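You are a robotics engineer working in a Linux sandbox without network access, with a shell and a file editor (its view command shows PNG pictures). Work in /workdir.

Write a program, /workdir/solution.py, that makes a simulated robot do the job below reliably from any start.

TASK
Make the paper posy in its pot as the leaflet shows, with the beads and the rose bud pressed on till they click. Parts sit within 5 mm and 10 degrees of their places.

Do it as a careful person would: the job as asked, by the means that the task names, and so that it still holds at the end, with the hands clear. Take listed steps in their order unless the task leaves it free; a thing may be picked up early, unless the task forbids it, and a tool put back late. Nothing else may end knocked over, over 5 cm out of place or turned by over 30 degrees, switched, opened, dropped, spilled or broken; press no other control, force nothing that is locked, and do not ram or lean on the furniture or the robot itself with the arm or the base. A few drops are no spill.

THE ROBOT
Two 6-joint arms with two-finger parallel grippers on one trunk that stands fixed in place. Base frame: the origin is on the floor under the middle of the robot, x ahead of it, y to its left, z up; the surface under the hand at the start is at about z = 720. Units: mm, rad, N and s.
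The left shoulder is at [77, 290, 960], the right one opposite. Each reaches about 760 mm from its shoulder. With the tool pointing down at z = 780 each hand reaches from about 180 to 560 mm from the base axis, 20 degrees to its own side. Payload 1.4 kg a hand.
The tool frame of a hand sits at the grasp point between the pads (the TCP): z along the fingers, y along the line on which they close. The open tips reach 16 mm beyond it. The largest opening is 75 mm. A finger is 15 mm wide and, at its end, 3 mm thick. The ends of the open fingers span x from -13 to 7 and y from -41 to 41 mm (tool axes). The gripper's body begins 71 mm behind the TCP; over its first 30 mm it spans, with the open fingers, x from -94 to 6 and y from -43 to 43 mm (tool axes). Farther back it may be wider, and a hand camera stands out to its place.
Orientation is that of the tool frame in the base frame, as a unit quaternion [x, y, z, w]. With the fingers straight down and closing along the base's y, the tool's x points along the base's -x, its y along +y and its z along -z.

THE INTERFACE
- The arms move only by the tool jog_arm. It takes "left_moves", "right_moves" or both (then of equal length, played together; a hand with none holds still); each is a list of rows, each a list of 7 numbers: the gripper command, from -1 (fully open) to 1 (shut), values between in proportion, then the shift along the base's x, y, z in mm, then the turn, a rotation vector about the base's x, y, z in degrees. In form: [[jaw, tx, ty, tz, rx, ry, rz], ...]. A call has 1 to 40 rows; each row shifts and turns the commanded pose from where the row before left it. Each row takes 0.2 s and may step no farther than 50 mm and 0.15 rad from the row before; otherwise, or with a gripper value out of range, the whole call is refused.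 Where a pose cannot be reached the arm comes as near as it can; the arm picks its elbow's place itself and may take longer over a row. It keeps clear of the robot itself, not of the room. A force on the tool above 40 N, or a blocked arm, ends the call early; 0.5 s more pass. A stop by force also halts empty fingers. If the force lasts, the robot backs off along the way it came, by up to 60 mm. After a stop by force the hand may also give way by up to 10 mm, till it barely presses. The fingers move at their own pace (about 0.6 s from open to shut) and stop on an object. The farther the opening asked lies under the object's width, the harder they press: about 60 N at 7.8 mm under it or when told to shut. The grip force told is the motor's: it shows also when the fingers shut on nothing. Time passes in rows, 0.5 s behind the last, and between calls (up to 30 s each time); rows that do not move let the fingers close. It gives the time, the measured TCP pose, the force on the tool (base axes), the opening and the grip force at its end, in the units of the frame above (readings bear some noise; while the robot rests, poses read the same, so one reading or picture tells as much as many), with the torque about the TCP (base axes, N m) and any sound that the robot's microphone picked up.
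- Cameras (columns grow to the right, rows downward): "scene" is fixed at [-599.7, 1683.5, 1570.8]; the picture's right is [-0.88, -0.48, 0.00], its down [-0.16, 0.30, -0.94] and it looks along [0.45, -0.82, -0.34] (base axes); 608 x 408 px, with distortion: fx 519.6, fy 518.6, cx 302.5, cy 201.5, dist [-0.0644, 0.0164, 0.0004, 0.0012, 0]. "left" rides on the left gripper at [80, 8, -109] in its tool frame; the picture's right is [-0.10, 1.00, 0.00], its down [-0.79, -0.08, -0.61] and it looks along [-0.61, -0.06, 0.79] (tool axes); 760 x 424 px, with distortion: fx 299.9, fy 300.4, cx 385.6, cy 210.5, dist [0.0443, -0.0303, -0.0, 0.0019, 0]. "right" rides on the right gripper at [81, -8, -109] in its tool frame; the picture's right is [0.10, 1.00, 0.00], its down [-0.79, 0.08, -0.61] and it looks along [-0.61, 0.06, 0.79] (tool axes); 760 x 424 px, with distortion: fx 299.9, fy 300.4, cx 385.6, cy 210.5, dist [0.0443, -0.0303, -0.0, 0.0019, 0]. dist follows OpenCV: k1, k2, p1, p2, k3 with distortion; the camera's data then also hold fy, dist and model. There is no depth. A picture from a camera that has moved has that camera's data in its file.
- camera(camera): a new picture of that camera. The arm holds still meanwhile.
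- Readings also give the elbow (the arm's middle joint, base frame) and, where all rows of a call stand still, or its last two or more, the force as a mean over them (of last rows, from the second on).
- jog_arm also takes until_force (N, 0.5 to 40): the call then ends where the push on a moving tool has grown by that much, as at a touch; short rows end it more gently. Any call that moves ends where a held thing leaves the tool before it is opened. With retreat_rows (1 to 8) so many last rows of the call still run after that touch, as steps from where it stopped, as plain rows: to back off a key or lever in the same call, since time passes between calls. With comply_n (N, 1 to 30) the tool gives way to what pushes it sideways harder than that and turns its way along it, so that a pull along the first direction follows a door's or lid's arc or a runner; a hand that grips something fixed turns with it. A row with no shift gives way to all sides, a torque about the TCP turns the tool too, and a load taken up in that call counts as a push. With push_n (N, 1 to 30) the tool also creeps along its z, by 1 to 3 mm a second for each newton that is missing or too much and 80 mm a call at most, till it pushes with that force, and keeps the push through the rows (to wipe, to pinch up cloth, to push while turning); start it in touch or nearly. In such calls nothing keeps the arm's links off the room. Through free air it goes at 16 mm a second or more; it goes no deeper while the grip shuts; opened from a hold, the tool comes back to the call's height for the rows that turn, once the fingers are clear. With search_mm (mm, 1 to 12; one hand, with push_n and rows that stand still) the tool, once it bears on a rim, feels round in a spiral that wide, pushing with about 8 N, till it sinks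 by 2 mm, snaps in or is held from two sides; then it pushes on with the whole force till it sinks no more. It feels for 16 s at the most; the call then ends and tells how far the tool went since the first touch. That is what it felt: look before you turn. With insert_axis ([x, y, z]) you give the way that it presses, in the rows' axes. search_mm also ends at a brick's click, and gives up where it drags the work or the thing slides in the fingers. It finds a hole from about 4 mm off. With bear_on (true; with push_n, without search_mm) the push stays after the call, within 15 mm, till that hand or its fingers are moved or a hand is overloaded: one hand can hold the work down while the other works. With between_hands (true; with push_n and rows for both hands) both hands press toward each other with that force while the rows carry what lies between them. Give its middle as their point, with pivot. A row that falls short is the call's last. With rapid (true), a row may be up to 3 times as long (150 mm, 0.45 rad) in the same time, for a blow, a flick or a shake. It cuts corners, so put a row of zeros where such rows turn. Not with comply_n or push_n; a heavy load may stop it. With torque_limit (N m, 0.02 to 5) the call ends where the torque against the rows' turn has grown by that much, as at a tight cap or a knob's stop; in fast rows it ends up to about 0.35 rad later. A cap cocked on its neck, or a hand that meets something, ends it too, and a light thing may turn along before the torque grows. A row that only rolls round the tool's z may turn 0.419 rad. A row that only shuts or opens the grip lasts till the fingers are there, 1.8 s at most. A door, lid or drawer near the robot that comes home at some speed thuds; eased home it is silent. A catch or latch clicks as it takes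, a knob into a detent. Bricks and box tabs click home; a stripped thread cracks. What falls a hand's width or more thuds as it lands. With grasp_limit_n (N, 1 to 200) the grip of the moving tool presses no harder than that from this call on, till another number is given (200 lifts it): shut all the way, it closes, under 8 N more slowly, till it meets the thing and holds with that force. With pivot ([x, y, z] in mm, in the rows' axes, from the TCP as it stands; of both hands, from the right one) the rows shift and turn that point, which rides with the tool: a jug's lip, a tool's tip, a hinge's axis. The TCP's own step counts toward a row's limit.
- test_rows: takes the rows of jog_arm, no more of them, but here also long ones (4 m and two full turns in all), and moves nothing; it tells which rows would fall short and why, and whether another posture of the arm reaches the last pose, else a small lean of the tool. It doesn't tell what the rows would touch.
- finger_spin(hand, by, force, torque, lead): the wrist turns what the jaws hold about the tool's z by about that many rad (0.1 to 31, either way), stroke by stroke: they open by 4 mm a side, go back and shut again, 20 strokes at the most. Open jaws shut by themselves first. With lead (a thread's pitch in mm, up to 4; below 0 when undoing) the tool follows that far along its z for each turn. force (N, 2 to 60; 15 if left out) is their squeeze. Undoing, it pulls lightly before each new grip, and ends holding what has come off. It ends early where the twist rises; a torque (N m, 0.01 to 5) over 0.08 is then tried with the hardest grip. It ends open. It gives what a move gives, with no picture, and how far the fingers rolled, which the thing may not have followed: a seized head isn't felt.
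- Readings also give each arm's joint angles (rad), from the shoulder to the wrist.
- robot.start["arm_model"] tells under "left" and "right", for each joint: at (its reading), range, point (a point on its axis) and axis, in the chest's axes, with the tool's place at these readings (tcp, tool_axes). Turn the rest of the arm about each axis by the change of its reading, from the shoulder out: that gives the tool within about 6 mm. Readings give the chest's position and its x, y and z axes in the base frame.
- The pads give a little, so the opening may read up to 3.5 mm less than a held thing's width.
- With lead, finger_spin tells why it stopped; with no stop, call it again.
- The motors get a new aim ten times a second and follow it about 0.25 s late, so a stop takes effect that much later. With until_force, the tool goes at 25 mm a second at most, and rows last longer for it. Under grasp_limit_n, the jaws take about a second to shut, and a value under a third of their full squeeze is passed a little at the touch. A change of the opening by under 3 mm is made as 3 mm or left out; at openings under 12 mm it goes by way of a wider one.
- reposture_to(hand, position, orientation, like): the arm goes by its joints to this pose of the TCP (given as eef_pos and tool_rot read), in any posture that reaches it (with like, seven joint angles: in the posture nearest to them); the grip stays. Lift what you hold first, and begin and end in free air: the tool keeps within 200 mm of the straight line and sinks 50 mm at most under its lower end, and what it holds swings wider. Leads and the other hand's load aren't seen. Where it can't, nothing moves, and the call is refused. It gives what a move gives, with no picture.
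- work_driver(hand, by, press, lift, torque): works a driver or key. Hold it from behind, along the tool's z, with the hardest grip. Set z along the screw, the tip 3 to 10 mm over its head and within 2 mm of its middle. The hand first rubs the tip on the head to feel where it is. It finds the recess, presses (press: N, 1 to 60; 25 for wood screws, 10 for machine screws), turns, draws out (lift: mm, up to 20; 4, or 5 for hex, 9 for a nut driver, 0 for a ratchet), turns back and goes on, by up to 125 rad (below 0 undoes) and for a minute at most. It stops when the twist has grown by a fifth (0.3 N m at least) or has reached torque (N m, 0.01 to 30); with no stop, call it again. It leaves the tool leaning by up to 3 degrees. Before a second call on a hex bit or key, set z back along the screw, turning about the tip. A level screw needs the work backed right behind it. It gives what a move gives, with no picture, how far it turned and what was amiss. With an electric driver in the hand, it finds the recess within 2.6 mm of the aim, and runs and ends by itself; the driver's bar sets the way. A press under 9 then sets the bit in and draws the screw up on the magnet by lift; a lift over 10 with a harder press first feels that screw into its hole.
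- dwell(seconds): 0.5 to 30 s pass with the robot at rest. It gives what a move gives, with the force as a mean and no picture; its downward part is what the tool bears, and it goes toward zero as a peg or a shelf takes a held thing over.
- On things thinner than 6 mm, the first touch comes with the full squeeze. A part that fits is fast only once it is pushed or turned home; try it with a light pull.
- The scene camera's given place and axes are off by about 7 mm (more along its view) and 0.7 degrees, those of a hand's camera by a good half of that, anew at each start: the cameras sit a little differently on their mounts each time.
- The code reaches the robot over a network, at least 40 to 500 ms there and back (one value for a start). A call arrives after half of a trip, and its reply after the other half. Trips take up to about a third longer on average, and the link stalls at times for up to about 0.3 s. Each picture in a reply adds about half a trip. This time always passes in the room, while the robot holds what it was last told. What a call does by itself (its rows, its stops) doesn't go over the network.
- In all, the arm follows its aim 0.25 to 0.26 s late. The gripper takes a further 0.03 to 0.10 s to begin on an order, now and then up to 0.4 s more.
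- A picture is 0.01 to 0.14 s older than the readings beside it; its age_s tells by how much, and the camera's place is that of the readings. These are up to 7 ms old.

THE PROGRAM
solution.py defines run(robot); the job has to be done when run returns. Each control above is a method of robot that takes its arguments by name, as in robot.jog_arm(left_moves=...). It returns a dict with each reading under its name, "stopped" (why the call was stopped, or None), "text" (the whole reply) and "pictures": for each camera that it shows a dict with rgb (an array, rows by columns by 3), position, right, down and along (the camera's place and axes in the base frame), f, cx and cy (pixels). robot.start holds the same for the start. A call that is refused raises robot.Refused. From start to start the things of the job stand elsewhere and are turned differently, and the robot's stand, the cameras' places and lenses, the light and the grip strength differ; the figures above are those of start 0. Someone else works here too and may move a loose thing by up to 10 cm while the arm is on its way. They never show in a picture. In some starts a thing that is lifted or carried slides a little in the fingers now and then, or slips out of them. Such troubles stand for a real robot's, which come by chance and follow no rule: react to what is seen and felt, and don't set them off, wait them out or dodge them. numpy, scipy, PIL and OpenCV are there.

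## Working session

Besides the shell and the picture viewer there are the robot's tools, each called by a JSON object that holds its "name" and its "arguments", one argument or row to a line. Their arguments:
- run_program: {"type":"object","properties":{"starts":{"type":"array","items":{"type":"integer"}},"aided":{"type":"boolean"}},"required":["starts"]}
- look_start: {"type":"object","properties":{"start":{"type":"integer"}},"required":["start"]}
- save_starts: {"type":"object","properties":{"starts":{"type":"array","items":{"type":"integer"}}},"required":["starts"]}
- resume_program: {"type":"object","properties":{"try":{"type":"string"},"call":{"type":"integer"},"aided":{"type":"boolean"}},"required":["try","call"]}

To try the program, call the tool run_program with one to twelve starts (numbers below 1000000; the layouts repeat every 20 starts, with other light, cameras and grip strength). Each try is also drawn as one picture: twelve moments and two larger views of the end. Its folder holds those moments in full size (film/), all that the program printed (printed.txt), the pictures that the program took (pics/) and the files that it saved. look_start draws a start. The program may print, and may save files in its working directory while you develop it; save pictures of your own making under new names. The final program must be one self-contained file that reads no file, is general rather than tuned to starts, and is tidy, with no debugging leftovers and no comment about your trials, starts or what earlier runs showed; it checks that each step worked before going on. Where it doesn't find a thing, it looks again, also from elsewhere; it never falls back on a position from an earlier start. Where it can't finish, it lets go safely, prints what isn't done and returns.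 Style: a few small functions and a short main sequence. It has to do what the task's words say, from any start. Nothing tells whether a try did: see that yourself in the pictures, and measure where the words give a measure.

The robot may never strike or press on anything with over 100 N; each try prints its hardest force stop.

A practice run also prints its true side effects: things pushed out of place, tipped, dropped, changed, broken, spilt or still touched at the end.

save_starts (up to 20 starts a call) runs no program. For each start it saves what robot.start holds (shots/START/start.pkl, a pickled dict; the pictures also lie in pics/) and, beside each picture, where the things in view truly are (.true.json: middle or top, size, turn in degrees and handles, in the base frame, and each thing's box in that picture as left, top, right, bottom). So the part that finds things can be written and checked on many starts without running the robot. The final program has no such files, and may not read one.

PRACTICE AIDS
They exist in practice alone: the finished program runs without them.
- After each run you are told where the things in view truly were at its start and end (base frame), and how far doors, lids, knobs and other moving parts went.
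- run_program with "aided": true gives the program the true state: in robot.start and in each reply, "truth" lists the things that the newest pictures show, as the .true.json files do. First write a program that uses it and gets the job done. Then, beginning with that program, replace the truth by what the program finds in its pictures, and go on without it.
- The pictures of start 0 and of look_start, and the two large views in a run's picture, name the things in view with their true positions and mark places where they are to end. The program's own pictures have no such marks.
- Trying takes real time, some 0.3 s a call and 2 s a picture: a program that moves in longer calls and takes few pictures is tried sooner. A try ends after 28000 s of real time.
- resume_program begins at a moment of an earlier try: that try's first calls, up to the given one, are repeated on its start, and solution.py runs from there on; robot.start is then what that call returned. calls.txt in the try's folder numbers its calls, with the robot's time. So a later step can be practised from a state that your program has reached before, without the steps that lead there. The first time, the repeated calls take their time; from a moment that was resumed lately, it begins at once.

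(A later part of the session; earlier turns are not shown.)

View /workdir/view/a.png

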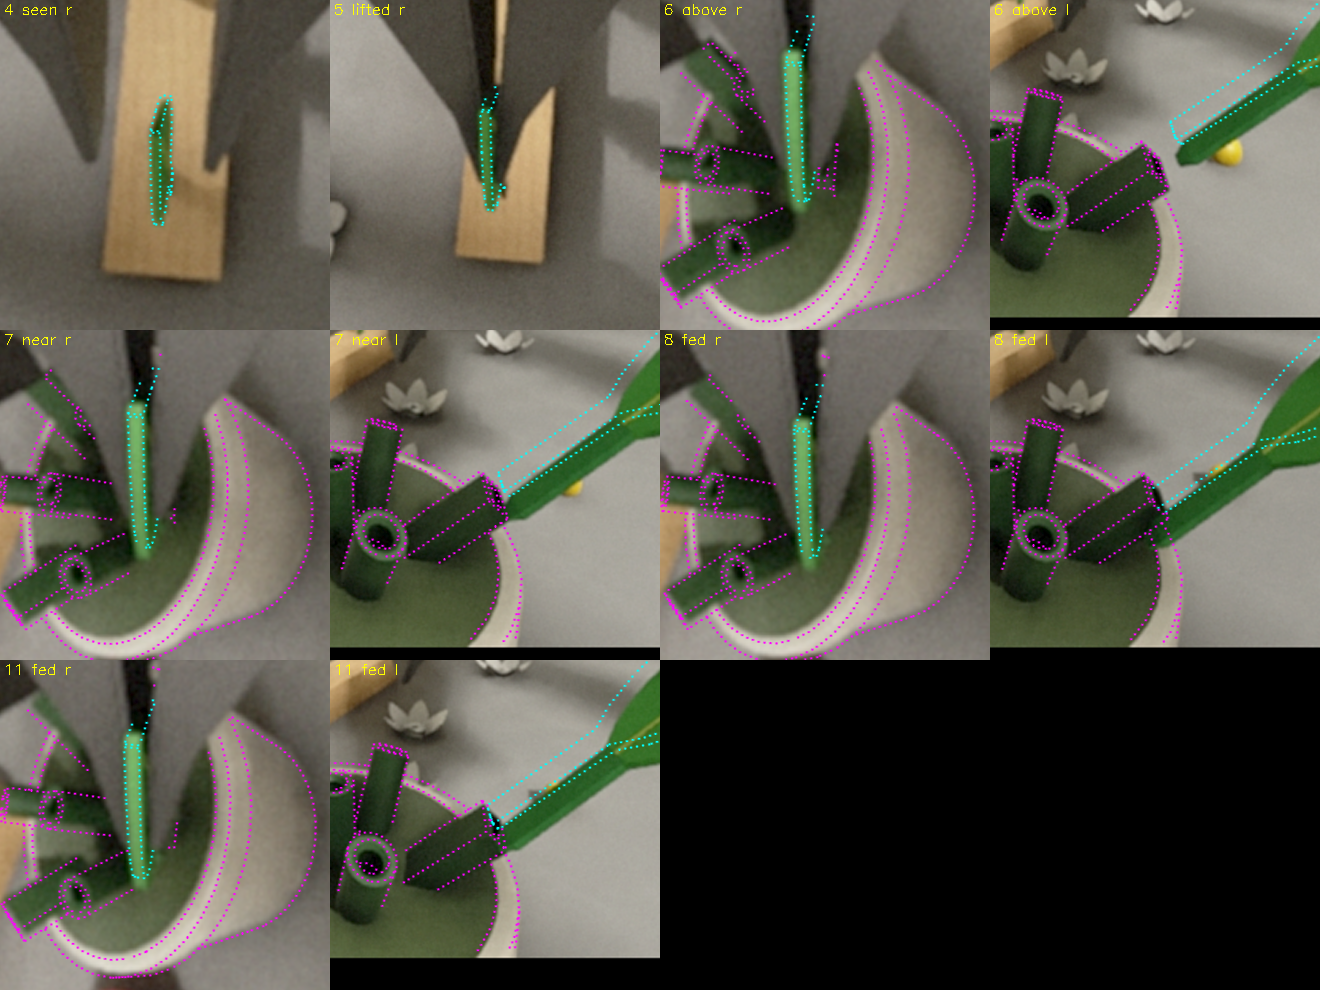

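```bash
cd /workdir && wc -l dev/src/*.py dev/*.py tools/*.py && ls runs | tail -20
```

```text
    74 dev/src/a_geometry.py
   129 dev/src/b_shapes.py
   214 dev/src/c_vision.py
   222 dev/src/d_arm.py
   141 dev/src/e_calibrate.py
   160 dev/src/f_space.py
   223 dev/src/g_find.py
   114 dev/src/h_plan.py
   224 dev/src/i_work.py
    42 dev/base0.py
    27 dev/debug.py
    34 dev/e1.py
    31 dev/e2.py
    18 dev/e3.py
    29 dev/e4.py
    39 dev/e5.py
    17 dev/e6.py
    17 dev/e7.py
    42 dev/e8.py
    26 dev/kin0.py
    20 tools/anch.py
    57 tools/b_shapes_old.py
    82 tools/ba.py
   194 tools/c_vision_old.py
    14 tools/findcheck.py
    52 tools/fitm.py
    19 tools/fric.py
    71 tools/geo.py
    59 tools/kba.py
    21 tools/kincheck.py
    62 tools/lib.py
    24 tools/plancheck.py
    27 tools/sf.py
    13 tools/sheet.py
    15 tools/show.py
    11 tools/survey.py
  2564 total
006_start2
007_start0
008_start3
009_start0
010_start0
011_start0
011_start2
011_start5
011_start9
012_start1
012_start10
012_start13
012_start3
012_start4
012_start6
012_start7
012_start8
013_start2
014_start0
014_start2
```

```bash
cd /workdir && cat dev/src/a_geometry.py dev/src/b_shapes.py
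```

```text
"""Makes the paper posy of the leaflet: three leaves, three stems with a flower and a bead each, and the rose."""
import functools
import itertools

import cv2
import numpy as np
from scipy.linalg import block_diag
from scipy.sparse import bsr_matrix, coo_matrix
from scipy.sparse.csgraph import connected_components
from scipy.spatial import cKDTree
from scipy.spatial.transform import Rotation

DEG = np.pi / 180
X, Y, Z = np.eye(3)


# ---------------------------------------------------------------- poses (4 x 4 matrices, mm)

def unit(v):
    return v / np.maximum(np.linalg.norm(v, axis=-1, keepdims=True), 1e-12)


def pose(place=(0, 0, 0), axes=None):
    t = np.eye(4)
    t[:3, 3] = place
    if axes is not None:
        t[:3, :3] = axes
    return t


def shift(x=0.0, y=0.0, z=0.0):
    return pose((x, y, z))


def turn(vector):
    """A turn about the origin by a rotation vector (rad)."""
    return pose(axes=cv2.Rodrigues(np.asarray(vector, float))[0])


def about(axis, degrees):
    return turn(axis * degrees * DEG)


def inverse(t):
    return pose(-t[:3, :3].T @ t[:3, 3], t[:3, :3].T)


def carry(t, points):
    return np.asarray(points) @ t[:3, :3].T + t[:3, 3]


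def displace(twist):
    return pose(twist[:3], turn(twist[3:])[:3, :3])


def nudge(t, twist):
    """The pose shifted by twist[:3] and turned about its own origin by twist[3:], both in the outer axes."""
    return pose(t[:3, 3] + twist[:3], turn(twist[3:])[:3, :3] @ t[:3, :3])


def twist_between(a, b):
    return np.r_[b[:3, 3] - a[:3, 3], Rotation.from_matrix(b[:3, :3] @ a[:3, :3].T).as_rotvec()]


def angle_between(u, v):
    return np.arccos(np.clip(unit(u) @ unit(v), -1, 1)) / DEG


def grid_of(*axes):
    return np.stack(np.meshgrid(*axes, indexing="ij"), -1)


def ramp(value, low, high):
    return np.clip((value - low) / (high - low), 0, 1)


# ---------------------------------------------------------------- shapes

RED, GREEN, YELLOW, PALE, DARK, WOOD = range(6)


class Shape:
    """A mesh of coloured pieces; each piece is a grid of points whose rows are closed loops."""

    def __init__(self, *pieces):
        self.corners = np.concatenate([grid.reshape(-1, 3) for grid, _ in pieces])
        faces, colours, first = [], [], 0
        for grid, colour in pieces:
            here = first + np.arange(grid.size // 3).reshape(grid.shape[:2])
            onward = np.roll(here, -1, 1)
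            for triple in ((here[:-1], onward[:-1], onward[1:]), (here[:-1], onward[1:], here[1:])):
                faces.append(np.stack(triple, -1).reshape(-1, 3))
                colours.append(np.repeat(np.broadcast_to(colour, len(grid) - 1), grid.shape[1]))
            first += here.size
        self.faces, self.colours = np.concatenate(faces), np.concatenate(colours)
        meeting = {}
        for number, face in enumerate(self.faces.tolist()):
            for edge in itertools.combinations(sorted(face), 2):
                meeting.setdefault(edge, []).append(number)
        self.edges = np.array(list(meeting))
        self.sides = np.array([(numbers[0], numbers[-1]) for numbers in meeting.values()])
        a, b, c = np.moveaxis(self.corners[self.faces], 1, 0)
        normals = unit(np.cross(b - a, c - a))
        one, other = self.sides.T
        self.sharp = ((one == other) | (self.colours[one] != self.colours[other])
                      | ((normals[one] * normals[other]).sum(1) < 0.65))

    def triangles(self, t):
        return carry(t, self.corners)[self.faces]

    def skin(self):
        """Points some 2.5 mm apart, all over the surface."""
        points = []
        for a, b, c in self.corners[self.faces]:
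            u, v = (np.linspace(0, 1, int(np.linalg.norm(edge) / 2) + 2)[:, None] for edge in (b - a, c - b))
            points.append((a + u[:, None] * (b - a + v * (c - b))).reshape(-1, 3))
        points = np.concatenate(points)
        return points[np.unique(np.round(points / 2.5), axis=0, return_index=True)[1]]


def lathe(profile, steps=20):
    """The grid of a profile of (radius, height) pairs, turned about z."""
    radius, height = np.array(profile, float).T
    angle = np.arange(steps) * 2 * np.pi / steps
    radius = np.maximum(radius, 0.01) * 2 / (1 + np.cos(np.pi / steps))
    return np.dstack([np.outer(radius, np.cos(angle)), np.outer(radius, np.sin(angle)), np.outer(height, np.ones(steps))])


def boxes(sections):
    """The grid through rectangles given as (x from, x to, y from, y to, z)."""
    return np.array([[(a, c, z), (b, c, z), (b, d, z), (a, d, z)] for a, b, c, d, z in sections], float)


def petals(count, foot, bend, tip, notch, bluntness):
    """A bowl along the curve foot, bend, tip (radius, height), with its edge cut into petals down to notch."""
    across = np.tile([0, 0.25, 0.5, 0.75, 1, 0.75, 0.5, 0.25], count)
    s = np.linspace(0, 1, 5)[:, None, None] * (1 - (1 - notch) * across ** bluntness)[:, None]
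    radius, height = np.moveaxis((1 - s) ** 2 * foot + 2 * s * (1 - s) * bend + s ** 2 * tip, -1, 0)
    angle = np.arange(len(across)) * 2 * np.pi / len(across)
    return np.dstack([radius * np.cos(angle), radius * np.sin(angle), height])
def bowl(colour, hub_height, *petal_form):
    hub = lathe([(7, 0), (7, hub_height), (2.2, hub_height), (2.2, 0)], 16)
    return Shape((petals(*petal_form), colour), (hub, [colour, colour, DARK]))


def stem(collar, length):
    profile = [(0, 0), (3, 0), (3, collar - 8), (7, collar), (1.8, collar), (1.8, length - 2), (0.8, length), (0, length)]
    return Shape((lathe(profile, 14), [GREEN] * 4 + [PALE] * 3))


def leaf():
    outline = [(0, 0), (4, 0), (4, 34), (8.8, 40), (13.8, 50), (16.2, 60), (16.1, 70), (14.1, 80), (10.7, 90), (6.3, 100),
               (0.2, 112.3)]
    return Shape((boxes([(-1, 1, -half, half, z) for half, z in outline]), GREEN))


def bead():
    latitude = np.linspace(-0.9, np.pi / 2, 9)
    return Shape((lathe([(0, 0), *zip(7.6 * np.cos(latitude), 5.95 + 7.6 * np.sin(latitude))], 16), YELLOW))


# The mouths of the pot's sockets, z pointing out of them.
MIDDLE_SOCKET = shift(z=85)
ROUND_SOCKETS = [about(Z, 120 * k) @ shift(28.7, 0, 83.1) @ about(Y, 23.2) for k in range(3)]
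FLAT_SOCKETS = [about(Z, 120 * k + 60) @ shift(43.2, 0, 78.5) @ about(Y, 44) for k in range(3)]


def pot():
    body = lathe([(36.4, 0), (47.1, 50.9), (50, 50.9), (50, 60), (44.7, 60), (0, 60)], 36)
    tube = lathe([(5.8, -28), (5.8, 0), (4.05, 0), (4.05, -12)], 14)
    sleeve = boxes([(-a, a, -b, b, z) for a, b, z in ((3.3, 6.45, -30), (3.3, 6.45, 0), (1.43, 4.47, 0), (1.43, 4.47, -12))])
    return Shape((body, [PALE] * 4 + [GREEN]), *[(carry(t, tube), GREEN) for t in (MIDDLE_SOCKET, *ROUND_SOCKETS)],
                 *[(carry(t, sleeve), GREEN) for t in FLAT_SOCKETS])


def racks():
    return Shape(*[(boxes([(-a, a, y - 95, y + 95, 0), (-a, a, y - 95, y + 95, 27.2), (0, 0, y, y, 27.2)]), WOOD)
                   for a, y in ((18.1, -200), (20.1, 200))])


FINGER = np.array([(-5.9, 5.8, 0.2, 3, 14.9), (-28, 5.8, 0.8, 7.6, -10.6), (-43.6, 6, 2, 14.2, -27.5),
                   (-61.5, 6.2, 3.7, 20.7, -43.6), (-90, 7, 3.7, 24, -48), (-90, 7, 3.7, 24, -62)])


@functools.lru_cache(None)
def gripper(opening):
    finger = boxes([FINGER[0] * [1, 1, 0, 0, 1], *FINGER]) + Y * opening / 2
    body = boxes([(-44, -44, 0, 0, -60), (-94, 8, -52, 52, -60), (-94, 8, -52, 52, -86), (-76, -12, -32, 32, -86),
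                  (-76, -12, -32, 32, -190)])
    return Shape((finger, DARK), (finger * [1, -1, 1], DARK), (body, DARK))


POT, RACKS, LEAF, BEAD = pot(), racks(), leaf(), bead()
SHORT_STEM, LONG_STEM = stem(75, 89), stem(102, 130)
FLOWER = bowl(PALE, 5, 6, (5, 0), (17.9, 7.2), (23.7, 16.9), 0.39, 1.12)
CALYX = bowl(GREEN, 3.5, 5, (5, 0), (20.4, 0), (26.4, 9.3), 0.28, 1.14)
LARGE_CUP = bowl(RED, 4, 5, (2, 0), (26.4, -0.5), (28.5, 25.8), 0.88, 1.9)
MIDDLE_CUP = bowl(RED, 4, 5, (4.2, 0), (21.7, 2), (20.85, 25.6), 0.89, 2.3)
SMALL_CUP = bowl(RED, 4, 4, (4, 0), (14.3, -0.4), (14.3, 24.3), 0.91, 1.9)
BUD = Shape((lathe([(0, 0), (7.1, 0), (8.3, 1.2), (8.3, 24), (5.1, 27.2), (0, 27.2)], 16), RED))
```

```bash
cd /workdir && cat dev/src/c_vision.py dev/src/d_arm.py
```

```text
# ---------------------------------------------------------------- pictures

class View:
    """A picture with its lens, the pose of its camera and a soft map for each colour."""

    def __init__(self, picture, camera, jaws=np.zeros((0, 3, 3))):
        self.lens = np.array([[picture["f"], 0, picture["cx"]],
                              [0, picture.get("fy", picture["f"]), picture["cy"]], [0, 0, 1]])
        self.distortion = np.array(picture.get("dist", np.zeros(5)), float)
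        self.camera = camera
        self.jaws, self.other_hand = jaws, jaws[:0]
        self.raw = picture["rgb"]
        rgb = self.raw.astype(np.float32)
        coarse = rgb[::6, ::6].reshape(-1, 3) + 1
        self.rgb = rgb / np.median(coarse / coarse.mean(1, keepdims=True), axis=0)
        r, g, b = cv2.split(cv2.GaussianBlur(self.rgb, (0, 0), 0.6))
        total = r + g + b + 30
        self.maps = np.dstack([
            ramp((r - np.maximum(g, b)) / total, 0.14, 0.26),
            ramp((g - np.maximum(r, b)) / total, 0.015, 0.055),
            ramp((g - b) / total, 0.17, 0.25) * ramp((r - g) / total, -0.04, 0.0),
            ramp(np.minimum(np.minimum(r, g), b), 40, 200),
            1 - ramp(np.maximum(np.maximum(r, g), b), 50, 140),
            ramp((g - b) / total, 0.04, 0.07) * ramp((r - g) / total, 0.02, 0.045)]).astype(np.float32)
        self.size = np.array(rgb.shape[1::-1])

    def free(self):
        """Ones where the view's own gripper doesn't stand in the picture."""
        mask = np.ones(self.size[::-1], np.uint8)
        for triangle in self.project(self.jaws):
            cv2.fillConvexPoly(mask, np.round(triangle).astype(np.int32), 0)
        return cv2.erode(mask, np.ones((15, 15)))

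    @property
    def eye(self):
        return self.camera[:3, 3]

    def depth(self, points):
        return (points - self.eye) @ self.camera[:3, 2]

    def project(self, points):
        p = (np.asarray(points) - self.eye) @ self.camera[:3, :3]
        x, y = np.moveaxis(np.clip(p[..., :2] / np.maximum(p[..., 2:], 1), -1.7, 1.7), -1, 0)
        k1, k2, p1, p2, k3 = self.distortion
        s = x * x + y * y
        bulge = 1 + np.polyval([k3, k2, k1, 0], np.minimum(s, 2.5))
        bent = np.stack([x * bulge + 2 * p1 * x * y + p2 * (s + 2 * x * x),
                         y * bulge + 2 * p2 * x * y + p1 * (s + 2 * y * y)], -1)
        return bent * self.lens[[0, 1], [0, 1]] + self.lens[:2, 2]

    def slopes(self, pixels):
        """Where the pixels' rays cross the plane one unit before the camera."""
        pixels = np.asarray(pixels, float).reshape(-1, 1, 2)
        return cv2.undistortPointsIter(pixels, self.lens, self.distortion, None, None, (3, 12, 1e-6))[:, 0]

    def rays(self, pixels):
        slopes = self.slopes(pixels)
        return unit(np.c_[slopes, np.ones(len(slopes))] @ self.camera[:3, :3].T)

    def on_level(self, pixels, height):
        rays = self.rays(pixels)
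        return self.eye + rays * ((height - self.eye[2]) / np.minimum(rays[:, 2:], -1e-3))

    def holds(self, pixels, border=2):
        return ((pixels > border) & (pixels < self.size - 1 - border)).all(-1)

    def sample(self, image, pixels):
        grid = pixels.reshape(len(pixels), -1, 2).astype(np.float32)
        planes = [cv2.remap(plane, grid, None, cv2.INTER_LINEAR, borderMode=cv2.BORDER_REPLICATE)
                  for plane in cv2.split(image)]
        return np.stack(planes, -1).reshape(*pixels.shape[:-1], -1)


def cast(triangles, eye, rays):
    """Distance to the first triangle on each ray, and that triangle's number (-1 for none)."""
    a, b, c = np.moveaxis(triangles - eye, 1, 0)
    sides = np.stack([np.cross(b, c), np.cross(c, a), np.cross(a, b)])
    volume = (sides[0] * a).sum(1)
    sides = (sides / np.where(abs(volume) < 1e-6, 1e-6, volume)[:, None]).astype(np.float32)
    u, v, w = sides @ rays.T.astype(np.float32)
    nearness = (u + v + w) * ((u >= 0) & (v >= 0) & (w >= 0) & (abs(volume) >= 1e-6)[:, None])
    first = nearness.argmax(0)
    nearest = nearness[first, np.arange(len(rays))]
    return 1 / np.maximum(nearest, 1e-9), np.where(nearest > 0, first, -1)


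def hidden(view, points, screens):
    """Tells the points that lie behind the view's own fingers or behind the given triangles."""
    blinds = np.concatenate([view.jaws, view.other_hand, *screens])
    pixels, outlines = view.project(points), view.project(blinds)
    near = ((outlines.max(1) > pixels.min(0) - 15) & (outlines.min(1) < pixels.max(0) + 15)).all(1)
    if not near.any():
        return np.zeros(len(points), bool)
    return cast(blinds[near], view.eye, unit(points - view.eye))[0] < np.linalg.norm(points - view.eye, axis=1)


class Outline:
    """Points on those edges of a placed shape that a view shows, with the colours on either side."""

    def __init__(self, shape, corners, view, screens=(), spacing=2.5):
        triangles = corners[shape.faces]
        normals = np.cross(triangles[:, 1] - triangles[:, 0], triangles[:, 2] - triangles[:, 0])
        facing = (normals * (triangles[:, 0] - view.eye)).sum(1) > 0
        edges = shape.edges[shape.sharp | (facing[shape.sides[:, 0]] != facing[shape.sides[:, 1]])]
        ends = view.project(corners)[edges]
        lengths = np.linalg.norm(ends[:, 1] - ends[:, 0], axis=1) * view.holds(ends, -150).all(1)
        run = np.cumsum(lengths)
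        marks = np.arange(spacing / 2, run[-1], spacing)
        which = np.searchsorted(run, marks)
        self.edges, self.share = edges[which], 1 - ((run[which] - marks) / lengths[which])[:, None]
        self.normal = unit(ends[which, 1] - ends[which, 0])[:, ::-1] * [1, -1]
        self.colours = np.zeros((len(marks), 2), int)
        self.view = view
        self.keep(view.holds(self.pixels(corners), 3) & (view.depth(self.points(corners)) > 30))
        if len(self.edges):
            self.keep(self.visible(shape, corners, screens))

    def visible(self, shape, corners, screens):
        points, pixels, count = self.points(corners), self.pixels(corners), len(self.edges)
        eye = self.view.eye
        reach = np.linalg.norm(points - eye, axis=1)
        beside = self.view.rays(np.r_[pixels - 1.2 * self.normal, pixels + 1.2 * self.normal])
        distance, face = cast(corners[shape.faces], eye, np.r_[beside, unit(points - eye)])
        self.colours = np.where(face >= 0, shape.colours[face], -1)[:2 * count].reshape(2, -1).T
        covered = hidden(self.view, eye + beside * np.tile(reach, 2)[:, None], screens).reshape(2, -1).any(0)
        return (distance[2 * count:] > reach - 0.8) & ~covered & (self.colours.max(1) >= 0)

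    def keep(self, mask):
        self.edges, self.share = self.edges[mask], self.share[mask]
        self.normal, self.colours = self.normal[mask], self.colours[mask]

    def points(self, corners):
        return corners[self.edges[:, 0]] * (1 - self.share) + corners[self.edges[:, 1]] * self.share

    def pixels(self, corners):
        return self.view.project(self.points(corners))

    def profile(self, corners, steps):
        """Across each point: how sharply the picture changes, and how well the change suits the colours."""
        across = self.pixels(corners)[:, None] + steps[:, None] * self.normal[:, None]
        along = (self.normal[:, ::-1] * [1, -1])[:, None]
        rgb = sum(self.view.sample(self.view.rgb, across + k * along) for k in (-1, 0, 1)) / 3
        change = np.linalg.norm(np.roll(rgb, -1, 1) - np.roll(rgb, 1, 1), axis=2)
        change = cv2.GaussianBlur(change, (5, 1), 0.9)
        maps = self.view.sample(self.view.maps, across)
        drop = np.roll(maps, 3, 1) - np.roll(maps, -3, 1)
        drop = np.dstack([drop, np.zeros(drop.shape[:2])])
        rows = np.arange(len(drop))
        suits = drop[rows, :, self.colours[:, 0]] - drop[rows, :, self.colours[:, 1]]
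        suits = np.where((self.colours[:, 0] == self.colours[:, 1])[:, None], 0.45, np.clip(0.15 + 1.5 * suits, 0, 1))
        contrast = change / (rgb.mean(2) + 25)
        return change, suits * ramp(contrast, 0.02, 0.22)

    def search(self, corners, span):
        """Sets, for each point, where the picture's edge lies within span pixels and how sure that is."""
        if not len(self.edges):
            self.goal = self.weight = np.zeros(0)
            return
        steps = np.arange(-span - 1.5, span + 1.6, 0.5)
        change, merit = self.profile(corners, steps)
        peak = (change >= np.roll(change, 1, 1)) & (change > np.roll(change, -1, 1)) & (abs(steps) <= span)
        best = (merit * peak * np.exp(-0.7 * (steps / span) ** 2)).argmax(1)
        rows = np.arange(len(best))
        before, top, after = (change[rows, (best + k) % len(steps)] for k in (-1, 0, 1))
        offset = steps[best] + 0.25 * np.clip((after - before) / np.maximum(2 * top - before - after, 1e-6), -1, 1)
        self.goal = (self.pixels(corners) * self.normal).sum(1) + offset
        self.weight = (merit * peak)[rows, best]

    def misfit(self, corners):
        return (self.pixels(corners) * self.normal).sum(1) - self.goal


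class Fit:
    """Moves shapes onto their edges in pictures. A sighting is (shape, view, place, screens): place(x) is the shape's
    pose and screens are triangles that may hide it. x starts at 0 and is about sigma at most."""

    def __init__(self, sightings, sigma, spans=(5, 3, 2, 1.5), start=None):
        self.sightings, self.sigma = sightings, np.asarray(sigma, float)
        self.x = np.zeros(len(sigma)) if start is None else np.array(start, float)
        for span in spans:
            self.outlines = [Outline(shape, corners, view, screens)
                             for (shape, view, _, screens), corners in zip(sightings, self.corners(self.x))]
            for outline, corners in zip(self.outlines, self.corners(self.x)):
                outline.search(corners, span)
            self.settle(span)

    def corners(self, x):
        return [carry(place(x), shape.corners) for shape, _, place, _ in self.sightings]

    def misfit(self, x):
        return np.concatenate([outline.misfit(corners) for outline, corners in zip(self.outlines, self.corners(x))])

    def settle(self, span):
        merit = np.concatenate([outline.weight for outline in self.outlines])
        error = self.misfit(self.x)
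        slope = np.array([(self.misfit(self.x + d) - error) / d.sum() for d in np.diag(self.sigma * 1e-3)]).T
        step = np.zeros(len(self.x))
        for scale in np.geomspace(span, max(span / 4, 0.45), 6):
            weight = merit / (1 + ((error + slope @ step) / scale) ** 2) ** 2 / max(scale, 0.7) ** 2
            self.spread = np.linalg.inv(slope.T * weight @ slope + np.diag(self.sigma ** -2))
            step = -self.spread @ (slope.T * weight @ error + self.x / self.sigma ** 2)
        self.x = self.x + step
        agree = merit * (abs(error + slope @ step) < 0.9)
        self.counts = np.array([len(outline.weight) for outline in self.outlines])
        self.votes = np.array([share.sum() for share in np.split(agree, np.cumsum(self.counts)[:-1])])

    def support(self, which=slice(None)):
        """The share of the expected edges that the pictures bear out."""
        return self.votes[which].sum() / (self.counts[which].sum() + 10)


# ---------------------------------------------------------------- the arms

LINKS = [shift(), shift(x=20), shift(z=264), shift(245, 0, 60), shift(z=-74), shift()]
AXES = np.array([Z, Y, Y, Y, X, Z])
STRAIGHT = np.array([0, 0, 1, 1, 1, 0]) * np.pi / 2
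DOWN = about(Y, 180)
FLANGE = DOWN @ shift(44, 0, 166.3)
LOWEST = np.array([-2.5, -1.5, 0.36, -1.52, 0.05, -2.04])
HIGHEST = np.array([2.5, 2.04, 3.0, 1.52, 3.09, 2.04])
WEIGHTS = np.array([0, 14.4, 9.6, 4.5, 3.4, 6.9])
CENTRES = np.array([(0, 0, 0, 1), (0, 0, 132, 1), (122, 0, 30, 1), (0, 0, -74, 1), (0, 0, -20, 1), (-5, 0, -75, 1)])
SAG = np.array([0, 0.055, 0, 0.4, 1.0, 0]) * DEG                  # rad per N m that the readings don't show
GIVE = 1 / np.array([70, 70, 52, 15, 12, 12])                     # rad per N m between order and reading
FRICTION = np.array([3, 5.5, 5.5, 4.5, 4, 4]) / 1000              # rad that a moving joint trails its order
PLAY = 0.0023                                                     # rad of backlash each way in the first joint
TRAIL = 0.8 * FRICTION + PLAY * np.eye(6)[0]


def foot_of(side):
    return shift(60, -300 * side, 960)


def senses(side):
    return np.array([side, 1, 1, 1, -side, -side])


def frames(side, joints):
    """The poses of an arm's six links and of its tool, for one or many sets of joint angles."""
    t, chain = foot_of(side), []
    for link, axis, angle in zip(LINKS, AXES, np.moveaxis((joints - STRAIGHT) * senses(side), -1, 0)):
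        k = pose(axes=np.cross(np.eye(3), axis)) - np.diag([0, 0, 0, 1])
        t = t @ link @ (np.eye(4) + np.multiply.outer(np.sin(angle), k) + np.multiply.outer(1 - np.cos(angle), k @ k))
        chain.append(t)
    return np.stack(chain + [t @ FLANGE], -3)


def joints_for(side, tool):
    """The joint angles for one or many poses of the tool; nan where the arm is too short."""
    wrist = inverse(foot_of(side)) @ tool @ inverse(FLANGE)
    ahead, aside, up = np.moveaxis(wrist[..., :3, 3], -1, 0)
    swing = np.arctan2(aside, ahead)
    outward, across = (np.cos(a)[..., None] * wrist[..., 0, :3] + np.sin(a)[..., None] * wrist[..., 1, :3]
                       for a in (swing, swing + np.pi / 2))
    pitch = np.arctan2(outward[..., 2], wrist[..., 2, 2])
    x, z = np.hypot(ahead, aside) - 20 + 74 * np.sin(pitch), up + 74 * np.cos(pitch)
    span, upper, fore = np.hypot(x, z), 264, np.hypot(245, 60)
    with np.errstate(invalid="ignore"):
        shoulder = np.arctan2(x, z) - np.arccos((upper ** 2 + span ** 2 - fore ** 2) / (2 * upper * span))
        elbow = np.pi - np.arccos((upper ** 2 + fore ** 2 - span ** 2) / (2 * upper * fore)) + np.arctan2(60, 245)
    return np.stack([side * swing, shoulder, elbow, pitch + np.pi - shoulder - elbow,
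                     np.pi / 2 + side * np.arcsin(np.clip(across[..., 2], -1, 1)),
                     -side * np.arctan2(across[..., 0], across[..., 1])], -1)


def levers(side, chain, points):
    """How points (one for each link, or one for all) move per radian of each joint: joint, point, xyz."""
    axes = np.einsum("jab,jb->ja", chain[:6, :3, :3], AXES) * senses(side)[:, None]
    return np.cross(axes[:, None], np.atleast_2d(points) - chain[:6, None, :3, 3])


def weight_torques(side, joints):
    chain = frames(side, joints)
    centres = np.einsum("jab,jb->ja", chain[:6, :3], CENTRES)
    return -np.triu(levers(side, chain, centres)[..., 2]) @ WEIGHTS / 1000


class Arm:
    """Where an arm truly is, by its readings and its calibrated errors, and the orders that take it elsewhere."""

    def __init__(self, name, start):
        self.name, self.side = name, 1 if name == "right" else -1
        self.errors = np.array([np.zeros(6), SAG, np.zeros(6), np.zeros(6)])   # joints, sag, camera mount, arm's foot
        self.play, self.swing, self.jaw, self.held = 0.0, None, -1.0, None
        self.bias, self.heading, self.push = np.zeros(6), np.zeros(6), np.zeros(3)
        self.read(start)
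        self.order = self.motors
        picture = start["pictures"][name]
        axes = Rotation.from_matrix(np.transpose([picture["right"], picture["down"], picture["along"]])).as_matrix()
        self.given_mount = inverse(frames(self.side, self.motors)[-1]) @ pose(picture["position"], axes)

    def read(self, reply):
        axes = Rotation.from_quat(reply[self.name + "_tool_rot"]).as_matrix()
        self.motors = joints_for(self.side, pose(reply[self.name + "_eef_pos"], axes))
        self.opening = reply[self.name + "_width"]
        self.force = np.array(reply[self.name + "_force"])
        self.torque = np.array(reply[self.name + "_torque"])
        self.take_up_play(self.motors[0])

    def take_up_play(self, swing):
        if self.swing is not None:
            self.play = np.clip(self.play - (swing - self.swing), -PLAY, PLAY)
        self.swing = swing

    @property
    def posture(self):
        """The readings with the backlash, and the torques that the arm's weight puts on its joints."""
        return self.motors + np.eye(6)[0] * self.play, weight_torques(self.side, self.motors)

    def true_joints(self, readings, torques):
        return readings + self.errors[0] + self.errors[1] * torques

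    @property
    def joints(self):
        return self.true_joints(*self.posture)

    @property
    def footing(self):
        return foot_of(self.side) @ displace(self.errors[3]) @ inverse(foot_of(self.side))

    @property
    def mount(self):
        return nudge(self.given_mount, self.errors[2])

    def tool_at(self, joints):
        return self.footing @ frames(self.side, joints)[..., -1, :, :]

    @property
    def tool(self):
        return self.tool_at(self.joints)

    pose = tool

    @property
    def carried(self):
        """Points on the held thing, in the tool's frame."""
        if self.held is None:
            return np.zeros((0, 3))
        skin = self.held.shape.skin
        return carry(self.held.local, skin[::len(skin) // 250 + 1])

    def reach(self, tool):
        return joints_for(self.side, inverse(self.footing) @ tool)

    def slack(self, joints):
        """How far the nearest joint is from its limit (rad); -1 out of reach."""
        motors = joints - self.errors[0]
        return np.nan_to_num(np.minimum(motors - LOWEST, HIGHEST - motors).min(-1), nan=-1)

    def motors_for(self, joints):
        rough = joints - self.errors[0]
        return rough - self.errors[1] * weight_torques(self.side, rough)

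    def deflection(self, joints, force):
        """The angles by which the orders must lead for the fingertips to exert this force."""
        chain = self.footing @ frames(self.side, joints)
        return GIVE * (levers(self.side, chain, carry(chain[-1], 12 * Z))[:, 0] @ force) / 1000

    def rows_to(self, orders):
        rows = []
        for order in orders:
            a, b = frames(self.side, np.array([self.order, order]))[:, -1]
            step = twist_between(a, b)
            count = int(max(np.linalg.norm(step[:3]) / 45, np.linalg.norm(step[3:]) / 0.14)) + 1
            rows += [[self.jaw, *map(float, step / count / [1, 1, 1, DEG, DEG, DEG])]] * count
            self.order = order
        return rows


class Trouble(Exception):
    """A step has gone wrong."""


class Robot:
    """The two arms and the calls that move them."""

    def __init__(self, link):
        self.link, self.clicks = link, 0
        self.arms = self.right, self.left = Arm("right", link.start), Arm("left", link.start)

    def other(self, arm):
        return self.left if arm is self.right else self.right

    def jog(self, arm, rows, **options):
        for first in range(0, len(rows), 40):
            reply = self.link.jog_arm(**{arm.name + "_moves": rows[first:first + 40]}, **options)
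            for each in self.arms:
                each.read(reply)
            self.clicks += "click" in reply["text"].lower()
            heard(reply)
            if reply["stopped"] or "out of reach" in reply["text"]:
                arm.order, arm.bias = arm.motors, np.zeros(6)
                raise Trouble(f"the {arm.name} arm was stopped: {reply['stopped'] or 'out of reach'}")

    def follow(self, arm, path, rest=1):
        """Runs through a list of true joint angles, one a row, with the orders ahead by friction and push."""
        if (arm.slack(np.array(path)) < 0).any():
            raise Trouble(f"the {arm.name} arm can't reach that far")
        orders = []
        for joints, step in zip(path, np.diff([arm.joints, *path], axis=0)):
            arm.heading = np.clip(arm.heading + step / 0.0005, -1, 1)
            orders.append(arm.motors_for(joints) + TRAIL * arm.heading + arm.bias + arm.deflection(joints, arm.push))
            if abs(joints[0] - path[-1][0]) > 4 * PLAY:
                arm.take_up_play(joints[0] - arm.errors[0, 0])
        self.jog(arm, arm.rows_to(orders) + [[arm.jaw, 0, 0, 0, 0, 0, 0]] * rest)
        trace(arm, path[-1])

    def settle(self, arm, tool, tolerance, point=15 * Z, across=np.eye(3), tries=6):
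        """Goes straight to a pose, and again till a point of the tool is within tolerance of its place."""
        for _ in range(tries):
            self.follow(arm, straight(arm, arm.tool, tool))
            miss = np.linalg.norm(across @ (carry(tool, point) - carry(arm.tool, point)))
            if miss < tolerance:
                break
            arm.bias = arm.bias + (0.7 if miss > 3 else 0.2) * (arm.reach(tool) - arm.joints)
        return miss

    def open(self, arm, width):
        arm.jaw = max(1 - (width + 0.4) / 37.5, -1.0)
        self.jog(arm, [[arm.jaw, 0, 0, 0, 0, 0, 0]] * 3)

    def shut(self, arm, force):
        arm.jaw = 1.0
        self.jog(arm, [[arm.jaw, 0, 0, 0, 0, 0, 0]] * 9, grasp_limit_n=force)

    def look(self, arm):
        picture = self.link.camera(camera=arm.name)["pictures"][arm.name]
        view = View(picture, arm.tool @ arm.mount, gripper(round(arm.opening)).triangles(arm.tool))
        view.arm, view.posture, view.tool, view.picture = arm, arm.posture, arm.tool, picture
        view.other_hand = gripper(round(self.other(arm).opening)).triangles(self.other(arm).tool)
        return view
```

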